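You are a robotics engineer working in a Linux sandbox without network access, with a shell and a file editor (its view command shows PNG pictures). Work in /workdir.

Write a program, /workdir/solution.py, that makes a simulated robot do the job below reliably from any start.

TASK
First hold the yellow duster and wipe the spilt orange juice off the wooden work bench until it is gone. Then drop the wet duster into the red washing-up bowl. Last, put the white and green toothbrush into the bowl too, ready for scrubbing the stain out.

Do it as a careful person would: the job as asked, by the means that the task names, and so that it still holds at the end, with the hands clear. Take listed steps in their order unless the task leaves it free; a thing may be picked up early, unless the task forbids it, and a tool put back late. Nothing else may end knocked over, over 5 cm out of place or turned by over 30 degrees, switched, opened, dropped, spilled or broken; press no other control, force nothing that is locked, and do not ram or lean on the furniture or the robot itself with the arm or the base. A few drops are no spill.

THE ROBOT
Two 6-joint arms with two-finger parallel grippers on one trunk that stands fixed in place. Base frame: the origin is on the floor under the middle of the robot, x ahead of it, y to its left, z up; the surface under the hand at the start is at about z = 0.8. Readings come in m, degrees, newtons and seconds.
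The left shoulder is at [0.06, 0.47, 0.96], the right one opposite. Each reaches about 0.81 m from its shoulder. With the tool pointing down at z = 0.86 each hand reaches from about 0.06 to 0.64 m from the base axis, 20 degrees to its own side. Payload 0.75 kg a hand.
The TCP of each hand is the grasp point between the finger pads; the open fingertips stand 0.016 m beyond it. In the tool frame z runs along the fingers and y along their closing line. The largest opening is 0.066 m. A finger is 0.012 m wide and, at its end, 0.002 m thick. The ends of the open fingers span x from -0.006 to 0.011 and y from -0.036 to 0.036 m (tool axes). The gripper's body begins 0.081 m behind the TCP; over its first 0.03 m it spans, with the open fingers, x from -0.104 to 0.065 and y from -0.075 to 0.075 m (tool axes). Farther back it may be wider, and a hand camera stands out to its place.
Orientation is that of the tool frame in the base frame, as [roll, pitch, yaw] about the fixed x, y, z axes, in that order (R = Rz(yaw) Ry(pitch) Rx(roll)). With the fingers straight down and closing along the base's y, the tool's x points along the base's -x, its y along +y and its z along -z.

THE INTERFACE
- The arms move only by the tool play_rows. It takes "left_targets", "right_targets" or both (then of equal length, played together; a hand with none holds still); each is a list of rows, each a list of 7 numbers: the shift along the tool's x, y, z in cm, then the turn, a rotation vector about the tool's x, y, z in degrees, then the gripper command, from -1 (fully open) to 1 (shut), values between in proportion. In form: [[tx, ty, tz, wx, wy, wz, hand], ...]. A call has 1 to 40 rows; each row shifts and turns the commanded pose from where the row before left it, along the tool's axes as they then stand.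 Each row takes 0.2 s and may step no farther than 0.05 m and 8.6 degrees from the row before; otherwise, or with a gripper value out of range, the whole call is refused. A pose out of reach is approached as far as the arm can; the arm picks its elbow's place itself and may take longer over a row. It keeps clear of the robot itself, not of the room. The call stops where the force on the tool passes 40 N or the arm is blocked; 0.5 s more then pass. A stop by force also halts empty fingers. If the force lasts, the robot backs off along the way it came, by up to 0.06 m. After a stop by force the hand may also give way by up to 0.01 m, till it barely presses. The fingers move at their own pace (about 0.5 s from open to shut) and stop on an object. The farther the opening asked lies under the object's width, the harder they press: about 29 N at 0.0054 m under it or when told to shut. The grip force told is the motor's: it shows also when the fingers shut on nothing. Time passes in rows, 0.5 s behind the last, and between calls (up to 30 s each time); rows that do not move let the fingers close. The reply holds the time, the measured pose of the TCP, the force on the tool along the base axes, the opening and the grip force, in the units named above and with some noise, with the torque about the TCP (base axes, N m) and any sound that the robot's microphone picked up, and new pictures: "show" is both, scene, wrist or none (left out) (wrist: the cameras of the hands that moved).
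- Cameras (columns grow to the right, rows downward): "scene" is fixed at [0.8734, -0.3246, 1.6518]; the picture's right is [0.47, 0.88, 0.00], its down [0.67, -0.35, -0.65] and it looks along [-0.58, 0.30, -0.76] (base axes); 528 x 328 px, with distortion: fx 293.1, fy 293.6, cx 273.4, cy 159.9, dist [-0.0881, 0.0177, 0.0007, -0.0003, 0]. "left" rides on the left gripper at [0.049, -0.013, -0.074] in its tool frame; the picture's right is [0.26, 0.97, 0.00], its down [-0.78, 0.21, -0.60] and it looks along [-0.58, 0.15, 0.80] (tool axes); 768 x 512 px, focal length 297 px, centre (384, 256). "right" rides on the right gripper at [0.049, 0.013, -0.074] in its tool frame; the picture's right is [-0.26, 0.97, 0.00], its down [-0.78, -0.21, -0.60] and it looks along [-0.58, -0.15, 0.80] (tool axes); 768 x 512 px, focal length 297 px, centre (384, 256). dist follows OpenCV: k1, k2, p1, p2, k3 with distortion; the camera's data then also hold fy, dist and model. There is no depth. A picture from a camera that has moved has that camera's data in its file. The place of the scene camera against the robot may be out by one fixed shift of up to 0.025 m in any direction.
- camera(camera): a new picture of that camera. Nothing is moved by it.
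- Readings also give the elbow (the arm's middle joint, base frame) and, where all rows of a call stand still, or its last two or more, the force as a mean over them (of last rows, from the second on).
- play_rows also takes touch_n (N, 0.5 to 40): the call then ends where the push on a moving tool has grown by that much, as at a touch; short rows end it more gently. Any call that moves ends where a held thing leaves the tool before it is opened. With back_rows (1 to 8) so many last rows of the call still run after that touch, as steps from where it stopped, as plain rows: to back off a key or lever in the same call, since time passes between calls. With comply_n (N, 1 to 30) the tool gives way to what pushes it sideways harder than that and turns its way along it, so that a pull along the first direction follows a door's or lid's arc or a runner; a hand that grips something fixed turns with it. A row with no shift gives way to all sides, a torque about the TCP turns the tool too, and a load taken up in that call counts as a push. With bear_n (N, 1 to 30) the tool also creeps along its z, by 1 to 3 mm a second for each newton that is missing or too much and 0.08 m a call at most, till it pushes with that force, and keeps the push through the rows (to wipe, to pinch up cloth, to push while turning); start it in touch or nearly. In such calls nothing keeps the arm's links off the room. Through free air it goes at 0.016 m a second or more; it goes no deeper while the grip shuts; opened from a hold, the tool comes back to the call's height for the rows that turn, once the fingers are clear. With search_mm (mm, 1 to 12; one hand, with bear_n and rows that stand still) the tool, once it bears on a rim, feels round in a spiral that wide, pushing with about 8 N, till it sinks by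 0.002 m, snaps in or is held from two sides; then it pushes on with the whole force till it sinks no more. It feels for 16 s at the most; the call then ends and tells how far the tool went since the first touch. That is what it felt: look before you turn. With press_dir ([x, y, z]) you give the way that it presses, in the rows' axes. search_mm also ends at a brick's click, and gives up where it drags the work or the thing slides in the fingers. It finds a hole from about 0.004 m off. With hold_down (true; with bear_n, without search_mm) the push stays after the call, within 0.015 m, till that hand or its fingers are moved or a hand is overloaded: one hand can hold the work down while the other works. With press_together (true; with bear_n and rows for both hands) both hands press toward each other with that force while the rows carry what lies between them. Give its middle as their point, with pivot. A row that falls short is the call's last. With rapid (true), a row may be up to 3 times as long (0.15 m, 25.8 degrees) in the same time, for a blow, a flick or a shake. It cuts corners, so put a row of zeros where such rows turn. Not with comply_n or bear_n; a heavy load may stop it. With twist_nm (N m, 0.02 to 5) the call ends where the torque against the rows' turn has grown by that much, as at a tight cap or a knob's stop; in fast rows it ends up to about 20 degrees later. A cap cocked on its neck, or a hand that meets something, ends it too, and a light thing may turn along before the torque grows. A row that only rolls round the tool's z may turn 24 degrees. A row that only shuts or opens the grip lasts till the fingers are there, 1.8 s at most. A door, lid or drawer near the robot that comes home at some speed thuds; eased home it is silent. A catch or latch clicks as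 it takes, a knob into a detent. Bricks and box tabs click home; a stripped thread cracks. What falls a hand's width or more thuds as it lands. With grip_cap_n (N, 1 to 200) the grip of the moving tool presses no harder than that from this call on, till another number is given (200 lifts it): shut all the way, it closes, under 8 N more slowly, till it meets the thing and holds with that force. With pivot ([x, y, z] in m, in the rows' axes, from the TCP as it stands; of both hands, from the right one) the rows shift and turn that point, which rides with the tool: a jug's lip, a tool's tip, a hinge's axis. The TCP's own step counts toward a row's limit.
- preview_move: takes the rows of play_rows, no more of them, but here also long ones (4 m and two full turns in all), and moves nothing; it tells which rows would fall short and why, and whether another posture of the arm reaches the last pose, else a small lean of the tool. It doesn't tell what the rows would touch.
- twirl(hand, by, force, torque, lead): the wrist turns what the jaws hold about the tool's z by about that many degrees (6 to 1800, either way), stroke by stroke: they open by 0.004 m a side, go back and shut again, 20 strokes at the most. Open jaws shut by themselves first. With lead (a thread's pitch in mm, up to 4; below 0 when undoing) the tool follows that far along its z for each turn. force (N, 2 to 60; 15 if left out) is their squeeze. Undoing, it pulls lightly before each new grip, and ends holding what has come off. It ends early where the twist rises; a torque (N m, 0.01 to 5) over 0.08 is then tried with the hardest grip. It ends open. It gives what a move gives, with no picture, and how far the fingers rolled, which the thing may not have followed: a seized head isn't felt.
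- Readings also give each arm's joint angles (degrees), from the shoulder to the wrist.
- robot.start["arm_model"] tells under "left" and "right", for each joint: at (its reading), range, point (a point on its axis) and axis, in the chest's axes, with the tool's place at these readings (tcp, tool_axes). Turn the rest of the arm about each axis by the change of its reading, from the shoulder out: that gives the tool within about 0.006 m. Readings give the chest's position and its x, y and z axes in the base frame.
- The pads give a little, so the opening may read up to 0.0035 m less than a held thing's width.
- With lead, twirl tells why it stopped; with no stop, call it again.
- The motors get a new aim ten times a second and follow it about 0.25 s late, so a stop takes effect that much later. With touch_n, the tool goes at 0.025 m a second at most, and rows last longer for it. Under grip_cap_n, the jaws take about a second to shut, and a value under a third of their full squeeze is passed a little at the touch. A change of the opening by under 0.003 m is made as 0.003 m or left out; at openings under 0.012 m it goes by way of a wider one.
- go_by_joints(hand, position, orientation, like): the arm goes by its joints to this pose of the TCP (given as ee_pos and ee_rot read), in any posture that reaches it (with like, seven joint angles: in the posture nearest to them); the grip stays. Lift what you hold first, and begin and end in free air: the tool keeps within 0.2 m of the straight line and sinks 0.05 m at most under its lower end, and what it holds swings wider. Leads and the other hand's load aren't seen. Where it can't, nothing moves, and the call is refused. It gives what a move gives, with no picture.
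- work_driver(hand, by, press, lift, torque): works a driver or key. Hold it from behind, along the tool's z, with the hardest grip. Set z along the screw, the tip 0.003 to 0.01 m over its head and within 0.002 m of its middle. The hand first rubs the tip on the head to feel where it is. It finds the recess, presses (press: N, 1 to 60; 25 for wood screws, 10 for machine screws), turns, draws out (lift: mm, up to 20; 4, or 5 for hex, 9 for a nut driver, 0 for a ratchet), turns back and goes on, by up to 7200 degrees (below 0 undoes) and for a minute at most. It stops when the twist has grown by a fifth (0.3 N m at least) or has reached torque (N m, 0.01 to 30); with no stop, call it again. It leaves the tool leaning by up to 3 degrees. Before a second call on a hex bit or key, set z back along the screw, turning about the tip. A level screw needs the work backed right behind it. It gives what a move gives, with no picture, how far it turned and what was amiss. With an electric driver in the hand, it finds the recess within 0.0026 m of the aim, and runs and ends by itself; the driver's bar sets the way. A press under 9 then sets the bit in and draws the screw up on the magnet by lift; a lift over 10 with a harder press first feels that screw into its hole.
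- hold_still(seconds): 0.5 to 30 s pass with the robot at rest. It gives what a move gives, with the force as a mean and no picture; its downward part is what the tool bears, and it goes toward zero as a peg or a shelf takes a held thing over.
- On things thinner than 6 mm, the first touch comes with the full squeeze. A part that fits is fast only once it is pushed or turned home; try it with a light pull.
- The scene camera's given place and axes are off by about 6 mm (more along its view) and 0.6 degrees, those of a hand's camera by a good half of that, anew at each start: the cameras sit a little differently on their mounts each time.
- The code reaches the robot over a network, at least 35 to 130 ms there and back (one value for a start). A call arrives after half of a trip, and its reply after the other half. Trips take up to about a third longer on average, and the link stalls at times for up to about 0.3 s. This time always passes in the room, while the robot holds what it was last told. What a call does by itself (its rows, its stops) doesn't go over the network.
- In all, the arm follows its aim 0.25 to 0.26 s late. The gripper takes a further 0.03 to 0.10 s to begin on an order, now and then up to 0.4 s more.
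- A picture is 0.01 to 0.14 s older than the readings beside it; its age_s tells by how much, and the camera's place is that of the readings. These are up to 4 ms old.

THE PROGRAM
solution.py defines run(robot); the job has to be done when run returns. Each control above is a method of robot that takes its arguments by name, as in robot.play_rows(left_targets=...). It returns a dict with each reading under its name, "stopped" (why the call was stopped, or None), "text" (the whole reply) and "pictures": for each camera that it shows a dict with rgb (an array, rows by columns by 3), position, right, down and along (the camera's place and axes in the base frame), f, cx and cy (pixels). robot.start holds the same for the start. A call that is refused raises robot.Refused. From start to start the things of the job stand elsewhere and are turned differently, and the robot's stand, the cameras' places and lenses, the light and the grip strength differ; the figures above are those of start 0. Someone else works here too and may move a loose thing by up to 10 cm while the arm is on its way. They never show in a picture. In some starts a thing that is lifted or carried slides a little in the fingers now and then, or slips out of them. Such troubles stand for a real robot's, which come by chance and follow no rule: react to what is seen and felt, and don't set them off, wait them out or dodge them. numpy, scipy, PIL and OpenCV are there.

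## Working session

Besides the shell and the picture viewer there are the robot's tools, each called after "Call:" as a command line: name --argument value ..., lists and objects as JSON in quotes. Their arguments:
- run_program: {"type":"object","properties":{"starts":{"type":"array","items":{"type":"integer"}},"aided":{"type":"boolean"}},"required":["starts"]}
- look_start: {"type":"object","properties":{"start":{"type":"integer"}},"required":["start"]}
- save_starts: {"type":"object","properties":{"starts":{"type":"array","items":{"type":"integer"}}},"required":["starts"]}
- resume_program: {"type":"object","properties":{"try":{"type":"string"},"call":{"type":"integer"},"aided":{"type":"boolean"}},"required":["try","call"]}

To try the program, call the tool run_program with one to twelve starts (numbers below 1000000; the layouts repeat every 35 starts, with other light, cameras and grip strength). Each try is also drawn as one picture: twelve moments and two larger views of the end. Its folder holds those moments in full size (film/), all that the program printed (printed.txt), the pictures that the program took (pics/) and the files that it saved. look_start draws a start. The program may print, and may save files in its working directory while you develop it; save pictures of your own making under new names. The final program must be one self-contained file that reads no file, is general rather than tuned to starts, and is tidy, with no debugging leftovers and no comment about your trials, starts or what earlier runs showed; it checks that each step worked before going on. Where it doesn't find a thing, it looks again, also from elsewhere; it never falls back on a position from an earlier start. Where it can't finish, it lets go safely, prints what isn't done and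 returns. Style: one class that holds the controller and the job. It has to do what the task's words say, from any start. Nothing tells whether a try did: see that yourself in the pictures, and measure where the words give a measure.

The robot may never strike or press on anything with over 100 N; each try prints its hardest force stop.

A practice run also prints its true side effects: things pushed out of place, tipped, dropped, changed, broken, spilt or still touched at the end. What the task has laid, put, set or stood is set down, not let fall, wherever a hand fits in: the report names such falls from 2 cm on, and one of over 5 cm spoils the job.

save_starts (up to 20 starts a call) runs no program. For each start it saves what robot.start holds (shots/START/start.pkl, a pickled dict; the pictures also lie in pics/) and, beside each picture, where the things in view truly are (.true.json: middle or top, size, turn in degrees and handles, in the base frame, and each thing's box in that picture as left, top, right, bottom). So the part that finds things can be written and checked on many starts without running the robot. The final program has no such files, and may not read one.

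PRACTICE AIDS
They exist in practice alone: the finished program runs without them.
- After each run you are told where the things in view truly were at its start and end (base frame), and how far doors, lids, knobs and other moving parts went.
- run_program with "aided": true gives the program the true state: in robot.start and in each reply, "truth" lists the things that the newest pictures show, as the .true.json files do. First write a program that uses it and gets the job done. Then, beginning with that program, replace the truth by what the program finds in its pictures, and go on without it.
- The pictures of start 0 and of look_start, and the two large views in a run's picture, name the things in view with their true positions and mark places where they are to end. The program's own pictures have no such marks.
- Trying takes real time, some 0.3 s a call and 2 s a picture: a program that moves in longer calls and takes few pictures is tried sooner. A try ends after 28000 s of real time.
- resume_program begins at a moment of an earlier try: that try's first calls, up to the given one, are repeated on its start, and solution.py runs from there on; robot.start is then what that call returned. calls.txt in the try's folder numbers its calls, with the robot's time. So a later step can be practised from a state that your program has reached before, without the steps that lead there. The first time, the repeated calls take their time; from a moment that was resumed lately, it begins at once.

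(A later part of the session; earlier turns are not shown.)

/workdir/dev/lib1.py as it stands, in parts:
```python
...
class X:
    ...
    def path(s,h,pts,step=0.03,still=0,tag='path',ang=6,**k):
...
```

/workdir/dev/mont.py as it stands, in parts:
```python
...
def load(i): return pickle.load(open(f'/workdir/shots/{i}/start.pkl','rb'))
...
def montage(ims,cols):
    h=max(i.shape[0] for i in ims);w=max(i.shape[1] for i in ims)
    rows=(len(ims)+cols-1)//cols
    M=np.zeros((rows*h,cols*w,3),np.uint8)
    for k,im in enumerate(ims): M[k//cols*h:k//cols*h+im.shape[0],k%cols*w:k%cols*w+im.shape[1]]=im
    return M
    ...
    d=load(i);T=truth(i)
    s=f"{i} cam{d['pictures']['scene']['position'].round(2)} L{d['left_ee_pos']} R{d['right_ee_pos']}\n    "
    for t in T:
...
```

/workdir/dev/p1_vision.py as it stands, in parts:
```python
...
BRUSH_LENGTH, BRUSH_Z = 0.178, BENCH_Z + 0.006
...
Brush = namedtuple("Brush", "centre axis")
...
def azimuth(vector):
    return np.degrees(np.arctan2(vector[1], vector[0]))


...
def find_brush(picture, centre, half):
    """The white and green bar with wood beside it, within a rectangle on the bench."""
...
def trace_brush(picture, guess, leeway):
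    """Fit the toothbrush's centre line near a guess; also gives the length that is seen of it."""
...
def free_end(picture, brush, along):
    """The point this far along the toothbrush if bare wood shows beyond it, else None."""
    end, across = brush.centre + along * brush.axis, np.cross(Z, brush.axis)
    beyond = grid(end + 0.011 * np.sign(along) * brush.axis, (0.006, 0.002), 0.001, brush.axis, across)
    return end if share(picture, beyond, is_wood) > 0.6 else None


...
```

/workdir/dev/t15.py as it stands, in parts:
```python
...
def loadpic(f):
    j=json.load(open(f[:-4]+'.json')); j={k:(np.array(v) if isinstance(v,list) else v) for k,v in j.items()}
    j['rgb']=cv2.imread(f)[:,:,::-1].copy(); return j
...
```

View /workdir/dev/s.png

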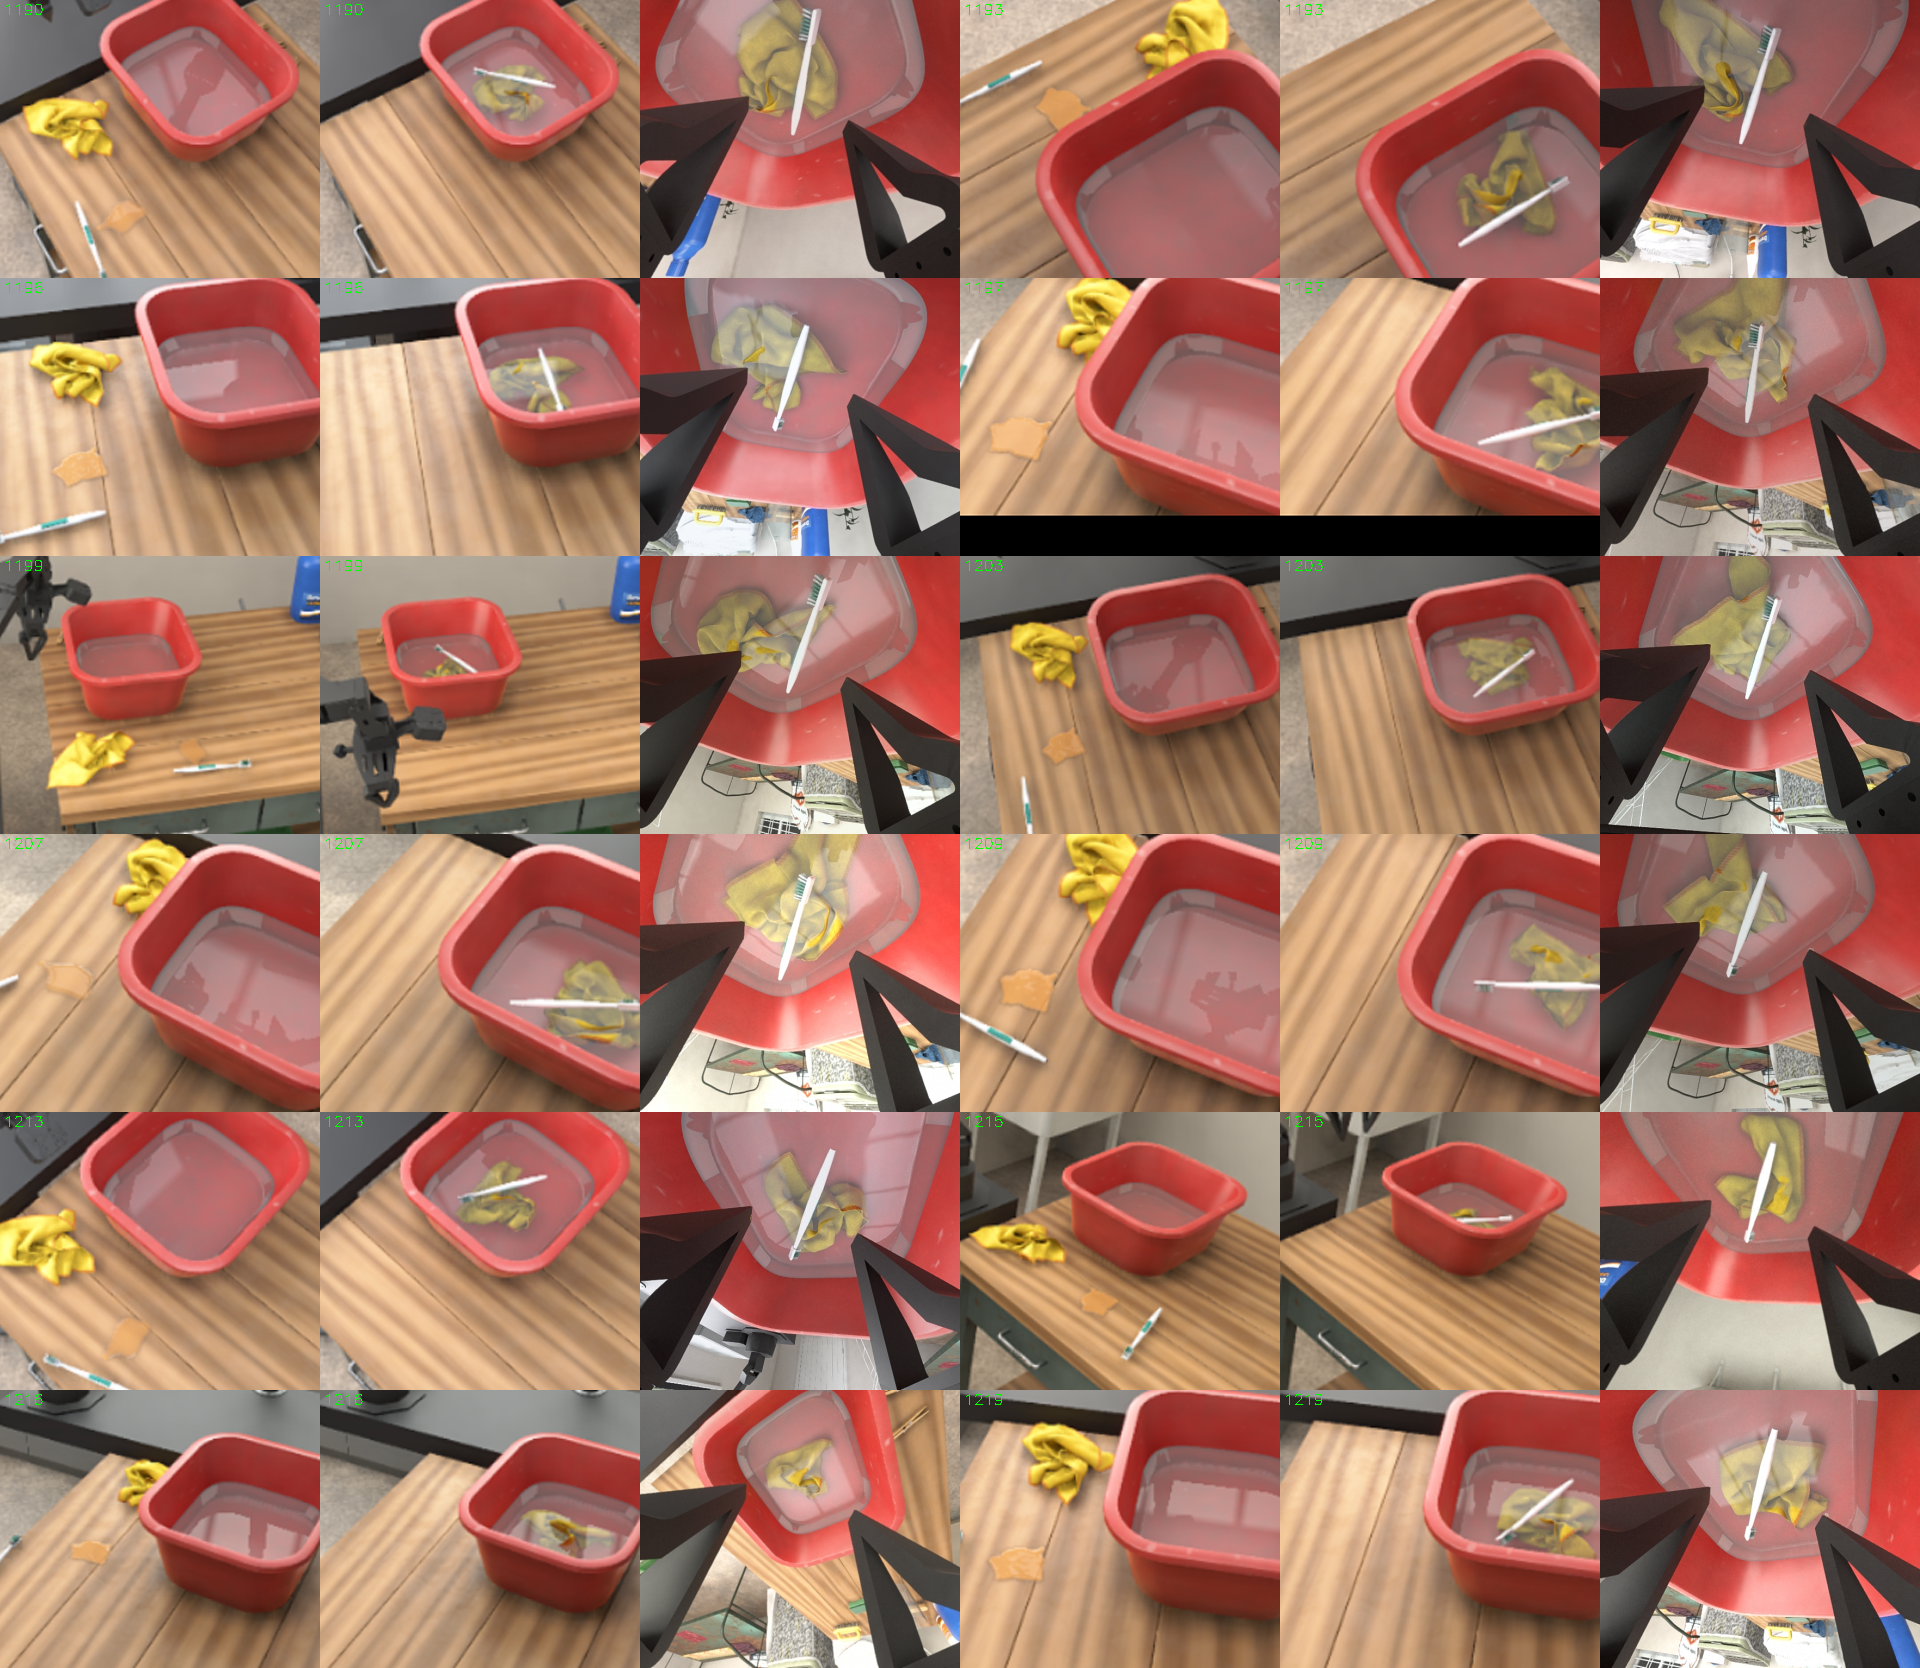

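```bash
cd /workdir && ls runs/028_start1216/pics | tr '\n' ' '; ls runs/028_start1216/film; sed -n 60,80p runs/028_start1216/calls.txt
```

```text
000_left.json 000_left.png 000_right.json 000_right.png 000_scene.json 000_scene.png 002_scene.json 002_scene.png 003_scene.json 003_scene.png 005_right.json 005_right.png 008_right.json 008_right.png 010_right.json 010_right.png 012_right.json 012_right.png 015_right.json 015_right.png 017_right.json 017_right.png 018_scene.json 018_scene.png 020_right.json 020_right.png 023_right.json 023_right.png 031_scene.json 031_scene.png 049_scene.json 049_scene.png 068_right.json 068_right.png 069_scene.json 069_scene.png 073_scene.json 073_scene.png 076_right.json 076_right.png 077_scene.json 077_scene.png 078_scene.json 078_scene.png 080_right.json 080_right.png 083_right.json 083_right.png 085_right.json 085_right.png 090_scene.json 090_scene.png 091_scene.json 091_scene.png 093_right.json 093_right.png 095_right.json 095_right.png 097_right.json 097_right.png 104_right.json 104_right.png 113_scene.json 113_scene.png 114_scene.json 114_scene.png 116_right.json 116_right.png 118_right.json 118_right.png 121_right.json 121_right.png 123_right.json 123_right.png 125_right.json 125_right.png 128_scene.json 128_scene.png 129_right.json 129_right.png 131_right.json 131_right.png 134_scene.json 134_scene.png 136_left.json 136_left.png 141_scene.json 141_scene.png 142_scene.json 142_scene.png 144_right.json 144_right.png 146_right.json 146_right.png 148_right.json 148_right.png 151_right.json 151_right.png 153_right.json 153_right.png 155_scene.json 155_scene.png 156_right.json 156_right.png 158_right.json 158_right.png 160_scene.json 160_scene.png 162_left.json 162_left.png 167_scene.json 167_scene.png 168_scene.json 168_scene.png 170_right.json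 170_right.png 172_right.json 172_right.png 174_right.json 174_right.png 177_right.json 177_right.png 179_right.json 179_right.png 181_scene.json 181_scene.png 182_right.json 182_right.png 184_right.json 184_right.png 186_scene.json 186_scene.png 188_left.json 188_left.png 193_scene.json 193_scene.png 194_scene.json 194_scene.png 196_right.json 196_right.png 198_right.json 198_right.png 200_right.json 200_right.png 202_right.json 202_right.png 205_right.json 205_right.png 207_scene.json 207_scene.png 208_right.json 208_right.png 210_right.json 210_right.png 212_scene.json 212_scene.png 214_left.json 214_left.png 00_0s.png
01_15s.png
02_47s.png
03_69s.png
04_93s.png
05_117s.png
06_137s.png
07_167s.png
08_195s.png
09_224s.png
10_268s.png
11_289s.png
60 99.8 s camera
61 101.6 s play_rows
62 104.0 s play_rows
63 104.1 s camera
64 104.2 s camera
65 104.7 s camera
66 109.1 s play_rows
67 109.2 s camera
68 111.1 s play_rows
69 111.2 s camera
70 112.2 s play_rows
71 112.2 s camera
72 113.1 s play_rows
73 114.0 s play_rows
74 115.0 s play_rows
75 116.6 s play_rows
76 116.7 s camera
77 117.1 s camera
78 119.7 s play_rows
79 119.8 s camera
80 121.6 s play_rows
```

```bash
cd /workdir/dev && cat > t22.py <<'E'
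import cv2,glob,json
from mont import montage
d='/workdir/runs/028_start1216/pics/'
ims=[]
for n in ['078_scene','083_right','085_right','091_scene','093_right','095_right','097_right','104_right','113_scene']:
    im=cv2.imread(d+n+'.png'); im=cv2.resize(im,(640,int(640*im.shape[0]/im.shape[1])))
    im=cv2.copyMakeBorder(im,0,427-im.shape[0],0,0,0)
    cv2.putText(im,n,(3,18),0,0.6,(0,255,0),2); ims.append(im)
    print(n,json.load(open(d+n+'.json'))['position'])
cv2.imwrite('s.png',montage(ims,3))
E
python t22.py
```

```text
078_scene [1.3934, 0.4904, 1.6931]
083_right [0.5202, -0.2392, 0.9505]
085_right [0.5303, -0.2341, 0.9017]
091_scene [1.3934, 0.4904, 1.6931]
093_right [0.4925, -0.2898, 0.9769]
095_right [0.5042, -0.2409, 0.9519]
097_right [0.5166, -0.2345, 0.903]
104_right [0.5324, -0.2369, 0.8749]
113_scene [1.3934, 0.4904, 1.6931]
```

View /workdir/dev/s.png

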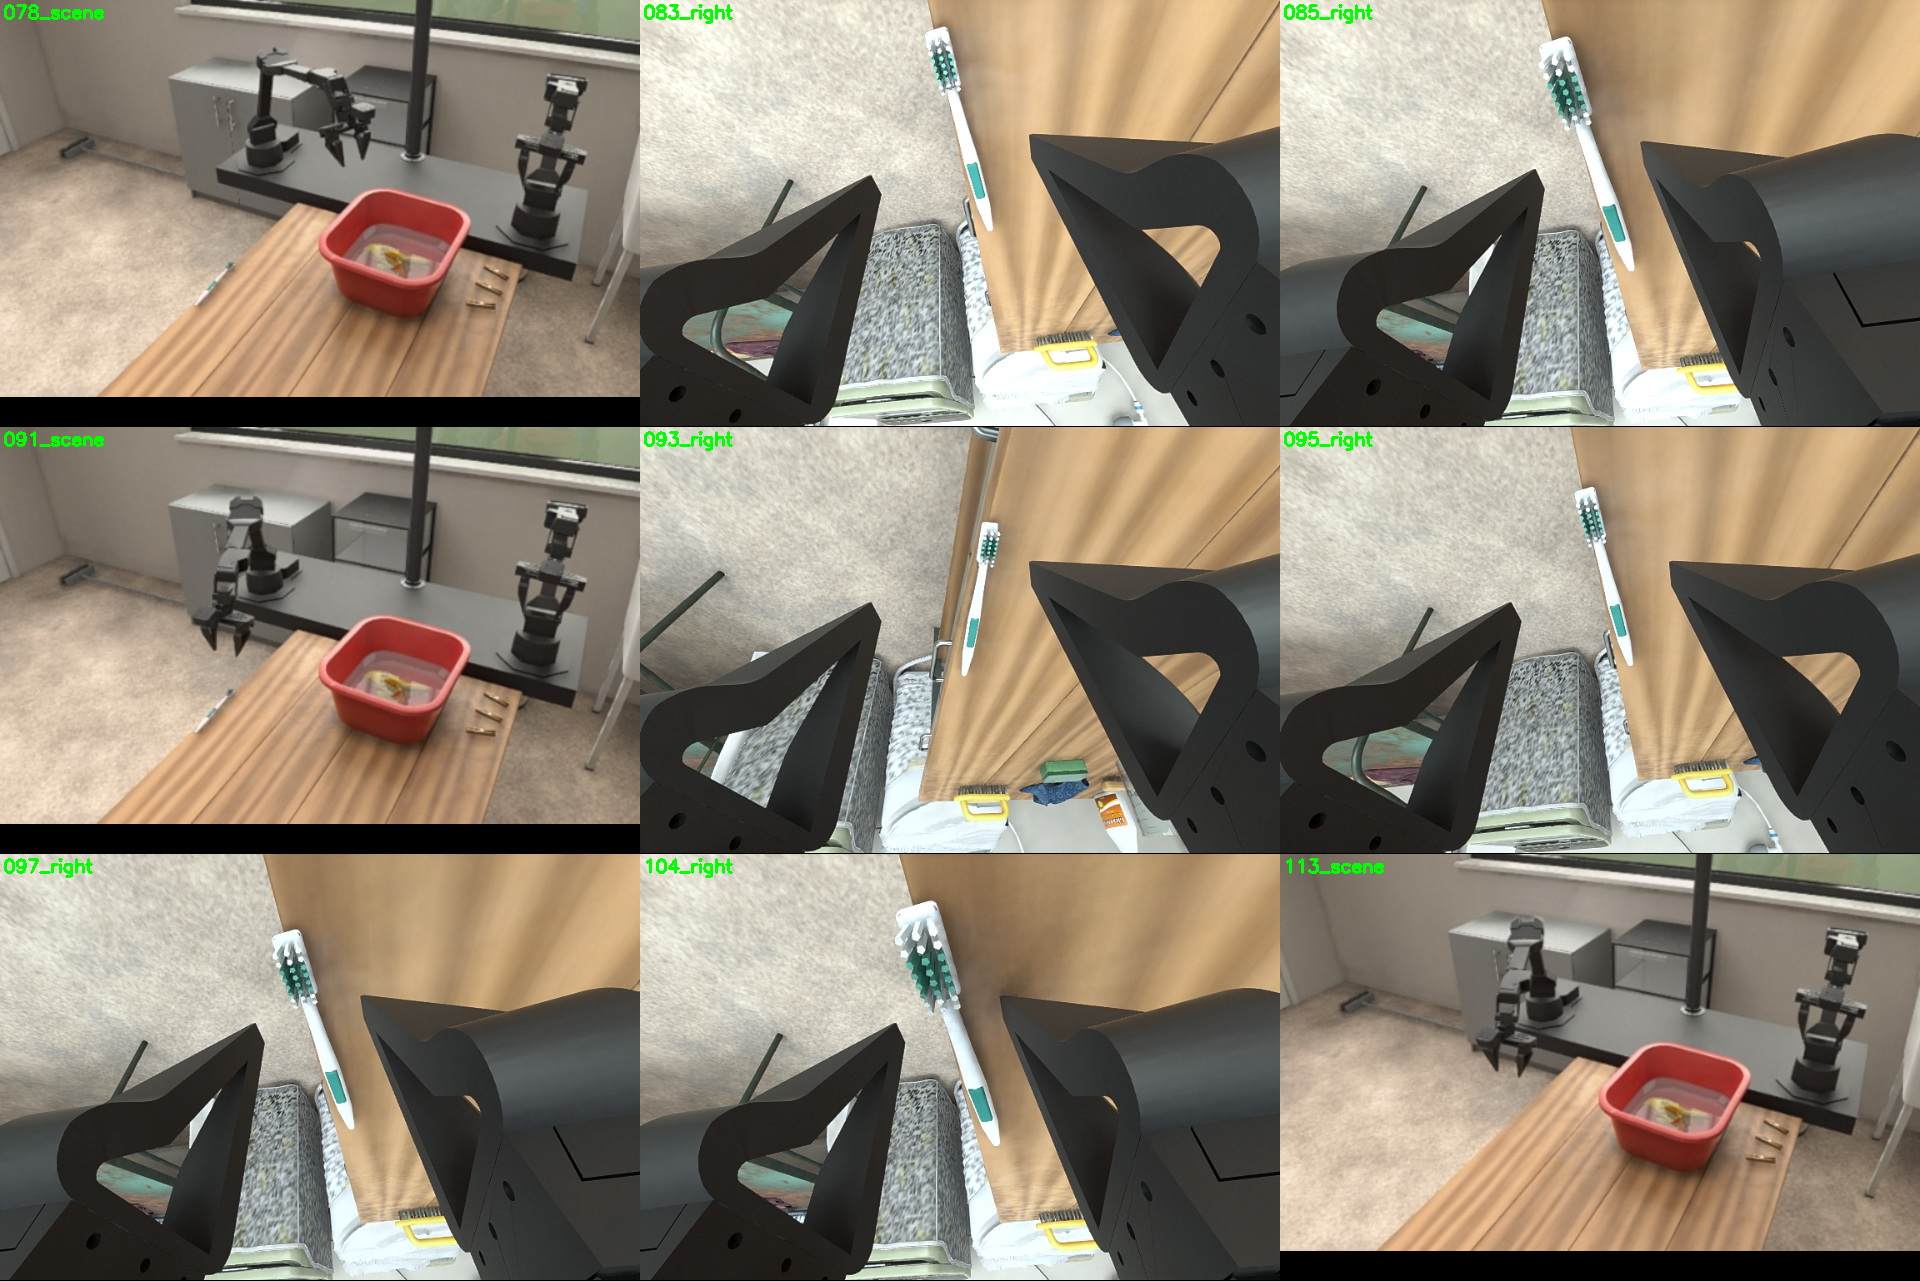

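```bash
cd /workdir/dev && grep -n "def trace_brush" -A75 p1_vision.py; cat t15.py | head -30; cat dev7.py; cat hook.py
```

```text
295:def trace_brush(picture, guess, leeway):
296-    """Fit the toothbrush's centre line near a guess; also gives the length that is seen of it."""
297-    step, across = 0.001, np.cross(Z, guess.axis)
298-    points = grid(guess.centre, (0.13, leeway + 0.03), step, guess.axis, across)
299-    rgb = sample(picture, points)
300-    wood, wood_colour = wood_of(rgb)
301-    body = brush_colours(rgb, wood_colour)[0]
302-    blue = np.log(rgb[..., 2]) + 0.7 * body
303-    blue = cv2.blur(blue.astype(np.float32), (3, 5))
304-    sides = [np.roll(blue, shift, axis=1) for shift in (-12, 12)]
305-    ridge = body * ramp(blue - np.maximum(*sides), 0.0, 0.5)
306-    ridge[:, :12] = ridge[:, -12:] = 0
307-    rows = np.arange(len(ridge)) - len(ridge) // 2
308-    columns = np.arange(ridge.shape[1]) - ridge.shape[1] // 2
309-    reach = round(leeway / step)
310-    lines = np.array(list(product(range(-reach, reach + 1), np.arange(-0.2, 0.201, 0.01))))
311-    track = np.clip(np.rint(lines[:, :1] + lines[:, 1:] * rows).astype(int) - columns[0], 0, len(columns) - 1)
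312-    offset, slope = lines[cv2.blur(ridge, (7, 1))[np.arange(len(rows)), track].sum(1).argmax()]
313-    for _ in range(2):
314-        weight = ridge * (np.abs(columns - (offset + slope * rows)[:, None]) < 9)
315-        seen = ndimage.binary_closing(weight.sum(1) > 1.5, np.ones(25))
316-        runs, count = ndimage.label(seen)
317-        seen = runs == 1 + np.argmax(np.bincount(runs, minlength=2)[1:])
318-        used = seen & (weight.sum(1) > 1.5)
319-        if used.sum() < 40 or np.median(weight[used].sum(1)) < 4.5:
320-            return None
321-        middles = (weight[used] @ columns) / weight[used].sum(1)
322-        slope, offset = np.polyfit(rows[used], middles, 1)
323-    first, last = rows[seen][[0, -1]]
324-    middle = (first + last) / 2
325-    centre = guess.centre + step * (middle * guess.axis + (offset + slope * middle) * across)
326-    return Brush(centre, unit(guess.axis + slope * across)), (last - first) * step
327-
328-
329-def share(picture, points, test):
330-    """The part of a grid of points at which the picture's colour passes a test."""
331-    return test(sample(picture, points)).mean()
332-
333-
334-def free_end(picture, brush, along):
335-    """The point this far along the toothbrush if bare wood shows beyond it, else None."""
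336-    end, across = brush.centre + along * brush.axis, np.cross(Z, brush.axis)
337-    beyond = grid(end + 0.011 * np.sign(along) * brush.axis, (0.006, 0.002), 0.001, brush.axis, across)
338-    return end if share(picture, beyond, is_wood) > 0.6 else None
339-
340-
341-def find_offered_brush(pictures, poses, grasp):
342-    """The shift that brings the fingers onto a held toothbrush; None if it doesn't show.
343-
344-    Pale against a pale room, it shows best by what changes between two pictures as it is moved.
345-    The poses are those that would grasp it in either picture if both arms' readings were true.
346-    """
347-    before, after = (cv2.GaussianBlur(picture["rgb"].astype(np.float32), (0, 0), 1.5) for picture in pictures)
348-    gain = np.median((before + 1) / (after + 1), axis=(0, 1))
349-    changed = ramp(np.abs(np.minimum(before, 255 * gain) - np.minimum(gain * after, 255)).max(-1), 6, 16)
350-    axis, spans = rot(Y, grasp.pitch) @ X, np.array([0.04, 0.1, 0.04, 0.45])
351-    guesses = spans * list(product(*(np.linspace(-1, 1, count) for count in (11, 81, 11, 13))))
352-    shifts = guesses[:, :3] @ [axis, Y, Z]
353-    along = BRUSH_LENGTH / 2 - grasp.offset + np.r_[np.linspace(-0.075, -0.005, 12), 0.007, 0.014]
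354-    lines = PAD + shifts[:, None] + along[:, None] * (axis + guesses[:, 3:, None] * Y)
355-    score = 1 - ((guesses / spans) ** 2) @ [0.05, 0.0, 0.1, 0.1]
356-    for picture, rgb, pose in zip(pictures, (before, after), poses):
357-        pale = cv2.GaussianBlur(changed * ramp(rgb[..., 1], 70, 110), (0, 0), 4)
358-        pixels = project(picture, pose.position + lines @ pose.axes.T)
359-        shown = ndimage.map_coordinates(pale, [pixels[..., 1], pixels[..., 0]], order=1)
360-        score = score * shown[:, :-2].mean(1) * (1 - 0.4 * shown[:, -2:].mean(1))
361-    trust = [1.0, 1.0, 0.5]     # the distance from the camera shows only roughly
362-    return poses[-1].axes @ (trust * shifts[score.argmax()]) if score.max() > 0.2 else None
363-
364-
365-def look_into_bowl(picture, bowl):
366-    """The colours seen through the level of the rim, their places and how far out they lie."""
367-    bowl = find_bowl(picture, bowl) or bowl
368-    points = grid(at_height(bowl.centre, RIM_Z), (0.22, 0.22), 0.002)
369-    return sample(picture, points), points, beyond_wall(bowl, points.reshape(-1, 3)).reshape(points.shape[:2])
370-
import sys,glob,json
from base import *
def loadpic(f):
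    j=json.load(open(f[:-4]+'.json')); j={k:(np.array(v) if isinstance(v,list) else v) for k,v in j.items()}
    j['rgb']=cv2.imread(f)[:,:,::-1].copy(); return j
if __name__=='__main__':
  for run in sys.argv[1:]:
    d=glob.glob(f'/workdir/runs/{run}*')[0]; p0=None
    for f in sorted(glob.glob(d+'/pics/*_scene.png')):
        p=loadpic(f); p0=p0 or p; b=find_bowl(p)
        print(f.split('/')[-1],b and (b.centre[:2].round(3),round(b.yaw)))
    for f in sorted(glob.glob(d+'/film/*.png')):
        p=dict(p0); im=cv2.imread(f)[:,:,::-1]; p['rgb']=cv2.resize(im,p0['rgb'].shape[1::-1]); b=find_bowl(p)
        print(f.split('/')[-1],im.shape,b and (b.centre[:2].round(3),round(b.yaw)))

def _dev(job,spy):
    job.hand='right'
    play0=Job.play; state={'on':False}
    def play(self,hand,poses,bear=None):
        if not state['on']: return play0(self,hand,poses,bear)
        ok=play0(self,hand,poses,bear)
        room=min(off_bowl(self.bowl,self.points(p)) for p in poses)
        g=self.grasp.get(hand)
        room2=min(off_bowl(self.bowl,self.points(p,g)) for p in poses)
        spy.w(f'      planned room {room:.3f} with brush {room2:.3f}; read {off_bowl(self.bowl,self.points(self.pose(hand),g)):.3f}')
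        find_bowl(self.look('scene'),self.bowl)
        return ok
    ho=Job.hand_over
    def hand_over(self,giver): state['on']=True; ho(self,giver)
    Job.play,Job.hand_over=play,hand_over
    job.scene_shift=np.array(SHIFT)
    job.bowl=find_bowl(job.look('scene'))
    job.spill=Patch(np.array([0.513,-0.1055,0.8]),np.zeros((1,3)),0.003); job.duster=Patch(np.array([0.263,-0.109,0.82]),np.zeros((1,3)),0.01)
    try: job.attempt(job.put_brush_in_bowl)
    finally: Job.play,Job.hand_over=play0,ho
SHIFT=(-0.0085,-0.029,0.0)


# ================= development hook (not part of the final program) =================
import pickle as _pk, time as _time, traceback as _tb, sys as _sys
class _Spy:
    def __init__(s, robot):
        s.r=robot; s.start=robot.start; s.Refused=robot.Refused; s.n=0; s.f=open('log.txt','w'); s.pics=[]; s.tr={}; s.job=None; s.last=robot.start; s.cpu=_time.process_time()
        s.note(robot.start)
    def note(s,o):
        out=''
        for t in o.get('truth') or []:
            if t['name'] in ('yellow duster','old toothbrush','washing up bowl'):
                v=(t['centre'],t.get('yaw'))
                if s.tr.get(t['name'])!=v: out+=f" {t['name'].split()[-1]}={v[0]},{v[1]}"
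                s.tr[t['name']]=v
        return out.replace(', ',',')
    def w(s,x): s.f.write(x+'\n'); s.f.flush()
    def where(s):
        f=_sys._getframe(2); n=[]
        while f:
            if f.f_code.co_name not in('play','look','run','attempt','<genexpr>','<module>','call','<listcomp>') and f.f_globals is globals(): n.append(f.f_code.co_name)
            f=f.f_back
        return '<'.join(n[:3])
    def __getattr__(s,name):
        def call(**k):
            s.n+=1; wh=s.where(); cpu=_time.process_time()-s.cpu
            try: o=getattr(s.r,name)(**k)
            except s.Refused as e:
                s.w(f'{s.n} {wh} {name} REFUSED {e}'); raise
            x=f'{s.n} {wh}'+(f' cpu{cpu:.1f}' if cpu>1.5 else '')
            if name=='camera':
                p=o['pictures'][k['camera']]; x+=' '+k['camera']
                s.pics.append((s.n,wh,k['camera'],{**p,'rgb':cv2.imencode('.jpg',p['rgb'],[1,97])[1]},{h:s.job.pose(h) for h in SHOULDER},dict(s.tr)))
                x+=s.note(o); s.pics[-1][5].update(s.tr)
            else:
                h=k.get('hand') or ('left' if 'left_targets' in k else 'right'); s.last=o
                x+=f" {h[0].upper()}{len(k.get(h+'_targets',[]))}{'b' if 'bear_n' in k else ''} t{o['time']} {np.round(np.array(o[h+'_ee_pos'])*1000).astype(int).tolist()} F{np.round(o[h+'_wrist_force']).astype(int).tolist()} w{o[h+'_width']*1000:.1f} q{np.round(np.array(o[h+'_joint angles'])[[0,1,3,4,5,6]]).astype(int).tolist()}".replace(', ',',')
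                extra=[l for l in o['text'].split('\n') if l and not l.startswith(('left_','right_','time','chest','taken','stops so far','left joints allow','right joints allow'))]
                if o['stopped'] or extra: x+=f" STOP={o['stopped']} {[e for e in extra if e!=o['stopped']]}"
            s.w(x); s.cpu=_time.process_time(); return o
        return call
def _trace(spy,name):
    f=globals()[name]
    def g(*a,**k):
        r=f(*a,**k)
        def fm(v):
            if isinstance(v,Patch): return f'Patch({v.centre[:2].round(3)},{v.area*1e4:.0f}cm2)'
            if isinstance(v,Brush): return f'Brush({v.centre.round(3)},{azimuth(v.axis):.0f})'
            if isinstance(v,Bowl): return f'Bowl({v.centre[:2].round(3)},{v.yaw:.0f})'
            if isinstance(v,Pose): return f'Pose({v.position.round(3)},z{v.axes[:,2].round(2)},h{azimuth(v.axes[:,1])-90:.0f})'
            if isinstance(v,Grasp): return str(tuple(v))
            if isinstance(v,(tuple,list)): return '('+','.join(map(fm,v[:3]))+')'
            if isinstance(v,np.ndarray): return str(v.shape)
            return f'{v:.3g}' if isinstance(v,float) else str(v)
        if _sys._getframe(1).f_code.co_name not in('find_brush',): spy.w(f'      {name} -> {fm(r)}')
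        return r
    globals()[name]=g
    return f
def run(robot):
    spy=_Spy(robot); job=Job(spy); spy.job=job
    old={n:_trace(spy,n) for n in ('find_bowl','find_duster','find_spill','find_brush','trace_brush','cheapest','share','duster_in_bowl','brush_in_bowl')}
    import builtins
    fob=find_offered_brush; rec=[]
    def fob2(pictures,poses,pitch):
        r=fob(pictures,poses,pitch); spy.w(f'      find_offered_brush -> {None if r is None else (r@poses[-1].axes).round(3)}')
        rec.append((pictures,[tuple(p) for p in poses],tuple(pitch),r)); _pk.dump(rec,open('offer.pkl','wb')); return r
    old['find_offered_brush']=fob; globals()['find_offered_brush']=fob2
    globals()['print']=lambda *a: (builtins.print(f"[{spy.n} t{spy.last['time']}]",*a), spy.w('#### '+' '.join(map(str,a))))
    try:
        _dev(job,spy) if '_dev' in globals() else job.run()
    except Exception: builtins.print(_tb.format_exc())
    finally:
        globals().update(old); _pk.dump([(a,b,c,d,{h:tuple(v) for h,v in e.items()},f) for a,b,c,d,e,f in spy.pics],open('pics.pkl','wb'))
```

```bash
cd /workdir/dev && cat > t23.py <<'E'
from base import *
from t15 import loadpic
d='/workdir/runs/028_start1216/pics/'
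def tr(name,brush,leeway,tip):
    picture=loadpic(d+name+'.png')
    r=trace_brush(picture,brush,leeway)
    if r is None: print(name,'None'); return brush,tip
    seen,length=r
    near, far = (free_end(picture, seen, side * length / 2) for side in (-1, 1))
    known = (brush.centre - seen.centre) @ seen.axis
    middle = known if near is None else (BRUSH_LENGTH - length) / 2
    centre = seen.centre + middle * seen.axis
    print(name,'len',round(length,3),'near',near,'far',far,'known',round(known,3),'middle',round(middle,3),'centre',centre.round(3),round(azimuth(seen.axis)))
    return Brush(centre,seen.axis),far
for a,rest in (('080_right',['083_right','085_right']),('093_right',['095_right','097_right','104_right'])):
    p=loadpic(d+a+'.png'); b=find_brush(p,np.array([0.55,-0.24,0.8]),(0.19,0.17)); print(a,b)
    if b.axis[0]<0: b=Brush(b.centre,-b.axis)
    tip=None
    for n,l in zip(rest,(0.03,0.015,0.012)): b,tip=tr(n,b,l,tip)
E
python t23.py; grep -n "def brush_colours" -A22 p1_vision.py; grep -n "def wood_of" -A14 p1_vision.py; grep -n "def find_brush" -A52 p1_vision.py
```

```text
080_right Brush(centre=array([ 0.64      , -0.25270215,  0.806     ]), axis=array([0.99994272, 0.01070318, 0.        ]))
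083_right len 0.173 near None far [ 0.72894342 -0.24695161  0.806     ] known -0.002 middle -0.002 centre [ 0.64  -0.248  0.806] 1
085_right None
093_right Brush(centre=array([ 0.626     , -0.25321352,  0.806     ]), axis=array([0.9999228 , 0.01242523, 0.        ]))
095_right len 0.175 near None far [ 0.72894898 -0.24850357  0.806     ] known -0.015 middle -0.015 centre [ 0.626 -0.249  0.806] 1
097_right len 0.14 near None far [ 0.72593519 -0.24627849  0.806     ] known -0.03 middle -0.03 centre [ 0.626 -0.248  0.806] 1
104_right len 0.154 near None far None known -0.042 middle -0.042 centre [ 0.625 -0.251  0.806] -10
172:def brush_colours(rgb, wood_colour):
173-    """How much each pixel looks like the toothbrush (white or green), and like its green alone."""
174-    r, g, b = np.moveaxis(rgb, -1, 0)
175-    wood_saturation = warmth(wood_colour)[0]
176-    white = (ramp(warmth(rgb)[0] / wood_saturation, 0.7, 0.35)
177-             * ramp(rgb.min(-1) / wood_colour[0], 0.55, 0.75))
178-    green = ramp((np.minimum(g, 1.15 * b) - r) / g, 0.1, 0.22) * ramp(g / wood_colour[1], 0.4, 0.55)
179-    return np.maximum(white, green), green
180-
181-
182-def find_bowl(picture, guess=None):
183-    """Fit the bowl's outline to the largest red shape; None if too little of it agrees."""
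184-    rgb = cv2.GaussianBlur(picture["rgb"].astype(np.float32), (0, 0), 0.7) + 1.0
185-    red = np.zeros(rgb.shape[:2], bool)
186-    for part in blobs(despeckle(is_red(rgb), 1)):
187-        red |= part & (part.sum() > 80)     # smaller specks are reflections on other things
188-    parts = blobs(red, gap=6)
189-    if not parts or parts[0].sum() < 800:
190-        return None
191-    pixels = cv2.convexHull(cv2.findNonZero(parts[0].astype(np.uint8)))[:, 0]
192-    turn = np.linspace(0, 2 * np.pi, 60, endpoint=False)
193-    normals = np.array([np.cos(turn), np.sin(turn)])
194-    extent, outermost = (pixels @ normals).max(0), pixels[(pixels @ normals).argmax(0)]
155:def wood_of(rgb):
156-    """The pixels that show wood, and the wood's usual colour."""
157-    saturation, hue = warmth(rgb)
158-    brown = (rgb[..., 0] > 45) & (hue > 0.28) & (hue < 0.9) & ~is_yellow(rgb)
159-    sure = brown & (saturation > 0.3)
160-    if sure.sum() < 200:
161-        return sure, np.array([200.0, 150.0, 100.0])
162-    usual = np.percentile(saturation[sure], 60)
163-    overexposed = (rgb[..., 0] > 250) & (rgb[..., 1] > 225) & (saturation * hue > 0.12) & ~is_yellow(rgb)
164-    wood = (brown & (saturation > 0.66 * usual)) | overexposed
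165-    return wood, np.median(rgb[wood], axis=0)
166-
167-
168-def is_wood(rgb):
169-    return wood_of(rgb)[0]
265:def find_brush(picture, centre, half):
266-    """The white and green bar with wood beside it, within a rectangle on the bench."""
267-    step = 0.003
268-    points = grid(at_height(centre, BRUSH_Z), half, step)
269-    rgb = sample(picture, points)
270-    wood, wood_colour = wood_of(rgb)
271-    bench = hull(despeckle(wood, 3))
272-    body, green = brush_colours(rgb, wood_colour)
273-    bowl = blobs(despeckle(is_red(rgb), 2), gap=3)
274-    body = body * grow(bench, 1) * (~hull(bowl[0]) if bowl else 1)
275-    layers = [layer.astype(np.float32) for layer in (body, wood, green * body)]
276-    offsets = grid(np.zeros(3), (0.105, 0.105), step)
277-    best = (0.0, None, None)
278-    for yaw in range(0, 180, 3):
279-        along, across = (np.abs(offsets @ axis) for axis in rot(Z, yaw).T[:2])
280-        core = ramp(across, 0.005, 0.002) * (along < 0.085)
281-        flanks = ramp(np.abs(across - 0.016), 0.004, 0.002) * (along < 0.085)
282-        inside, beside, inlay = (
283-            cv2.filter2D(layer, -1, (kernel / kernel.sum()).astype(np.float32), borderType=cv2.BORDER_CONSTANT)
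284-            for layer, kernel in zip(layers, (core, flanks, core * (along < 0.04))))
285-        score = inside * (beside + np.minimum(1.5 * inlay, 0.5))
286-        place = np.unravel_index(score.argmax(), score.shape)
287-        if score[place] > best[0]:
288-            best = (score[place], points[place], rot(Z, yaw) @ X)
289-    if best[0] < 0.45:
290-        return None
291-    traced = trace_brush(picture, Brush(*best[1:]), 0.01)
292-    return traced and traced[0]
293-
294-
295-def trace_brush(picture, guess, leeway):
296-    """Fit the toothbrush's centre line near a guess; also gives the length that is seen of it."""
297-    step, across = 0.001, np.cross(Z, guess.axis)
298-    points = grid(guess.centre, (0.13, leeway + 0.03), step, guess.axis, across)
299-    rgb = sample(picture, points)
300-    wood, wood_colour = wood_of(rgb)
301-    body = brush_colours(rgb, wood_colour)[0]
302-    blue = np.log(rgb[..., 2]) + 0.7 * body
303-    blue = cv2.blur(blue.astype(np.float32), (3, 5))
304-    sides = [np.roll(blue, shift, axis=1) for shift in (-12, 12)]
305-    ridge = body * ramp(blue - np.maximum(*sides), 0.0, 0.5)
306-    ridge[:, :12] = ridge[:, -12:] = 0
307-    rows = np.arange(len(ridge)) - len(ridge) // 2
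308-    columns = np.arange(ridge.shape[1]) - ridge.shape[1] // 2
309-    reach = round(leeway / step)
310-    lines = np.array(list(product(range(-reach, reach + 1), np.arange(-0.2, 0.201, 0.01))))
311-    track = np.clip(np.rint(lines[:, :1] + lines[:, 1:] * rows).astype(int) - columns[0], 0, len(columns) - 1)
312-    offset, slope = lines[cv2.blur(ridge, (7, 1))[np.arange(len(rows)), track].sum(1).argmax()]
313-    for _ in range(2):
314-        weight = ridge * (np.abs(columns - (offset + slope * rows)[:, None]) < 9)
315-        seen = ndimage.binary_closing(weight.sum(1) > 1.5, np.ones(25))
316-        runs, count = ndimage.label(seen)
317-        seen = runs == 1 + np.argmax(np.bincount(runs, minlength=2)[1:])
```

```bash
cd /workdir && python - <<'E'
import glob,json,os,collections
c=collections.defaultdict(list)
for d in sorted(glob.glob('runs/*_start*')):
    s=int(d.split('start')[1]); c[s%35].append(os.path.basename(d))
print(c[26]); print({k:len(v) for k,v in sorted(c.items())})
rows=[]
for d in sorted(glob.glob('shots/*'),key=lambda d:int(os.path.basename(d))):
    s=int(os.path.basename(d))
    f=glob.glob(d+'/pics/*scene.true.json')+glob.glob(d+'/*scene.true.json')
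    if not f: continue
    t=json.load(open(f[0])); t=t if isinstance(t,list) else t.get('things',t)
    T={x['name']:x for x in t}
    if s==0: print(list(T)); print(T.get('old toothbrush'))
    if s<35:
      g=lambda n:T.get(n,{}).get('centre')
      print(s,'brush',g('old toothbrush'),T.get('old toothbrush',{}).get('yaw'),'duster',g('yellow duster'),'bowl',g('washing up bowl'))
E
```

```text
['007_start26', '028_start1216']
{0: 7, 1: 2, 2: 2, 3: 6, 4: 2, 5: 3, 6: 4, 7: 7, 8: 2, 9: 4, 10: 3, 11: 6, 12: 2, 13: 4, 14: 2, 15: 3, 16: 2, 17: 3, 18: 2, 19: 4, 20: 2, 21: 2, 22: 2, 23: 3, 24: 2, 25: 5, 26: 2, 27: 7, 28: 3, 29: 2, 30: 2, 31: 2, 32: 3, 33: 1, 34: 2}
['yellow duster', 'washing up bowl', 'old toothbrush', 'clothes peg']
{'name': 'old toothbrush', 'centre': [0.536, -0.24, 0.808], 'size': [0.178, 0.012, 0.016], 'yaw': -11.0, 'tilt': 0, 'foot_top_z': [0.8, 0.816], 'box': [237, 237, 253, 294]}
0 brush [0.536, -0.24, 0.808] -11.0 duster [0.291, -0.143, 0.814] bowl [0.36, 0.116, 0.875]
1 brush [0.649, -0.194, 0.808] 167.0 duster [0.291, -0.093, 0.814] bowl [0.368, 0.185, 0.875]
2 brush [0.624, -0.145, 0.808] -96.0 duster [0.291, -0.093, 0.814] bowl [0.42, 0.17, 0.875]
3 brush [0.699, -0.198, 0.808] -1.0 duster [0.391, -0.093, 0.814] bowl [0.548, 0.175, 0.875]
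4 brush [0.676, -0.226, 0.808] -137.0 duster [0.291, -0.143, 0.814] bowl [0.42, 0.12, 0.875]
5 brush [0.665, -0.256, 0.808] -2.0 duster [0.341, -0.143, 0.814] bowl [0.572, 0.108, 0.875]
6 brush [0.677, -0.163, 0.808] -83.0 duster [0.341, -0.093, 0.814] bowl [0.476, 0.184, 0.875]
7 brush [0.485, -0.226, 0.808] 15.0 duster [0.291, -0.093, 0.814] bowl [0.42, 0.17, 0.875]
8 brush [0.679, -0.168, 0.808] -118.0 duster [0.291, -0.093, 0.814] bowl [0.389, 0.167, 0.875]
9 brush [0.649, -0.175, 0.808] -3.0 duster [0.391, -0.093, 0.814] bowl [0.52, 0.17, 0.875]
10 brush [0.679, -0.233, 0.808] 169.0 duster [0.341, -0.143, 0.814] bowl [0.47, 0.12, 0.875]
11 brush [0.696, -0.232, 0.808] 124.0 duster [0.341, -0.143, 0.814] bowl [0.47, 0.12, 0.875]
12 brush [0.653, -0.217, 0.808] 75.0 duster [0.291, -0.143, 0.814] bowl [0.42, 0.12, 0.875]
13 brush [0.66, -0.145, 0.808] -1.0 duster [0.291, -0.043, 0.814] bowl [0.42, 0.22, 0.875]
14 brush [0.572, -0.264, 0.808] -169.0 duster [0.291, -0.143, 0.814] bowl [0.374, 0.12, 0.875]
15 brush [0.606, -0.082, 0.808] 96.0 duster [0.291, -0.043, 0.814] bowl [0.436, 0.222, 0.875]
16 brush [0.657, -0.189, 0.808] 177.0 duster [0.291, -0.093, 0.814] bowl [0.42, 0.17, 0.875]
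17 brush [0.637, -0.265, 0.808] -29.0 duster [0.291, -0.143, 0.814] bowl [0.42, 0.12, 0.875]
18 brush [0.661, -0.2, 0.808] 16.0 duster [0.291, -0.093, 0.814] bowl [0.409, 0.166, 0.875]
19 brush [0.602, -0.064, 0.808] -94.0 duster [0.291, -0.043, 0.814] bowl [0.42, 0.22, 0.875]
20 brush [0.467, -0.333, 0.808] 9.0 duster [0.291, -0.193, 0.814] bowl [0.462, 0.06, 0.875]
21 brush [0.504, -0.206, 0.808] -180.0 duster [0.291, -0.093, 0.814] bowl [0.42, 0.17, 0.875]
22 brush [0.703, -0.246, 0.808] -127.0 duster [0.341, -0.143, 0.814] bowl [0.575, 0.13, 0.875]
23 brush [0.525, -0.202, 0.808] -158.0 duster [0.291, -0.093, 0.814] bowl [0.42, 0.17, 0.875]
24 brush [0.525, -0.279, 0.808] -6.0 duster [0.341, -0.143, 0.814] bowl [0.495, 0.133, 0.875]
25 brush [0.634, 0.498, 0.808] -75.0 duster [0.291, 0.507, 0.814] bowl [0.42, 0.77, 0.875]
26 brush [0.645, -0.241, 0.808] -175.0 duster [0.291, -0.093, 0.814] bowl [0.397, 0.164, 0.875]
27 brush [0.593, -0.179, 0.808] 1.0 duster [0.291, -0.093, 0.814] bowl [0.42, 0.17, 0.875]
28 brush [0.646, -0.181, 0.808] -80.0 duster [0.291, -0.093, 0.814] bowl [0.426, 0.182, 0.875]
29 brush [0.574, -0.252, 0.808] -177.0 duster [0.291, -0.143, 0.814] bowl [0.412, 0.131, 0.875]
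30 brush [0.628, -0.107, 0.808] 66.0 duster [0.291, -0.093, 0.814] bowl [0.42, 0.17, 0.875]
31 brush [0.658, -0.225, 0.808] -105.0 duster [0.291, -0.193, 0.814] bowl [0.42, 0.07, 0.875]
32 brush [0.661, -0.231, 0.808] -97.0 duster [0.341, -0.143, 0.814] bowl [0.511, 0.107, 0.875]
33 brush [0.634, -0.139, 0.808] 75.0 duster [0.291, -0.093, 0.814] bowl [0.42, 0.17, 0.875]
34 brush [0.668, -0.17, 0.808] -6.0 duster [0.291, -0.093, 0.814] bowl [0.42, 0.17, 0.875]
```

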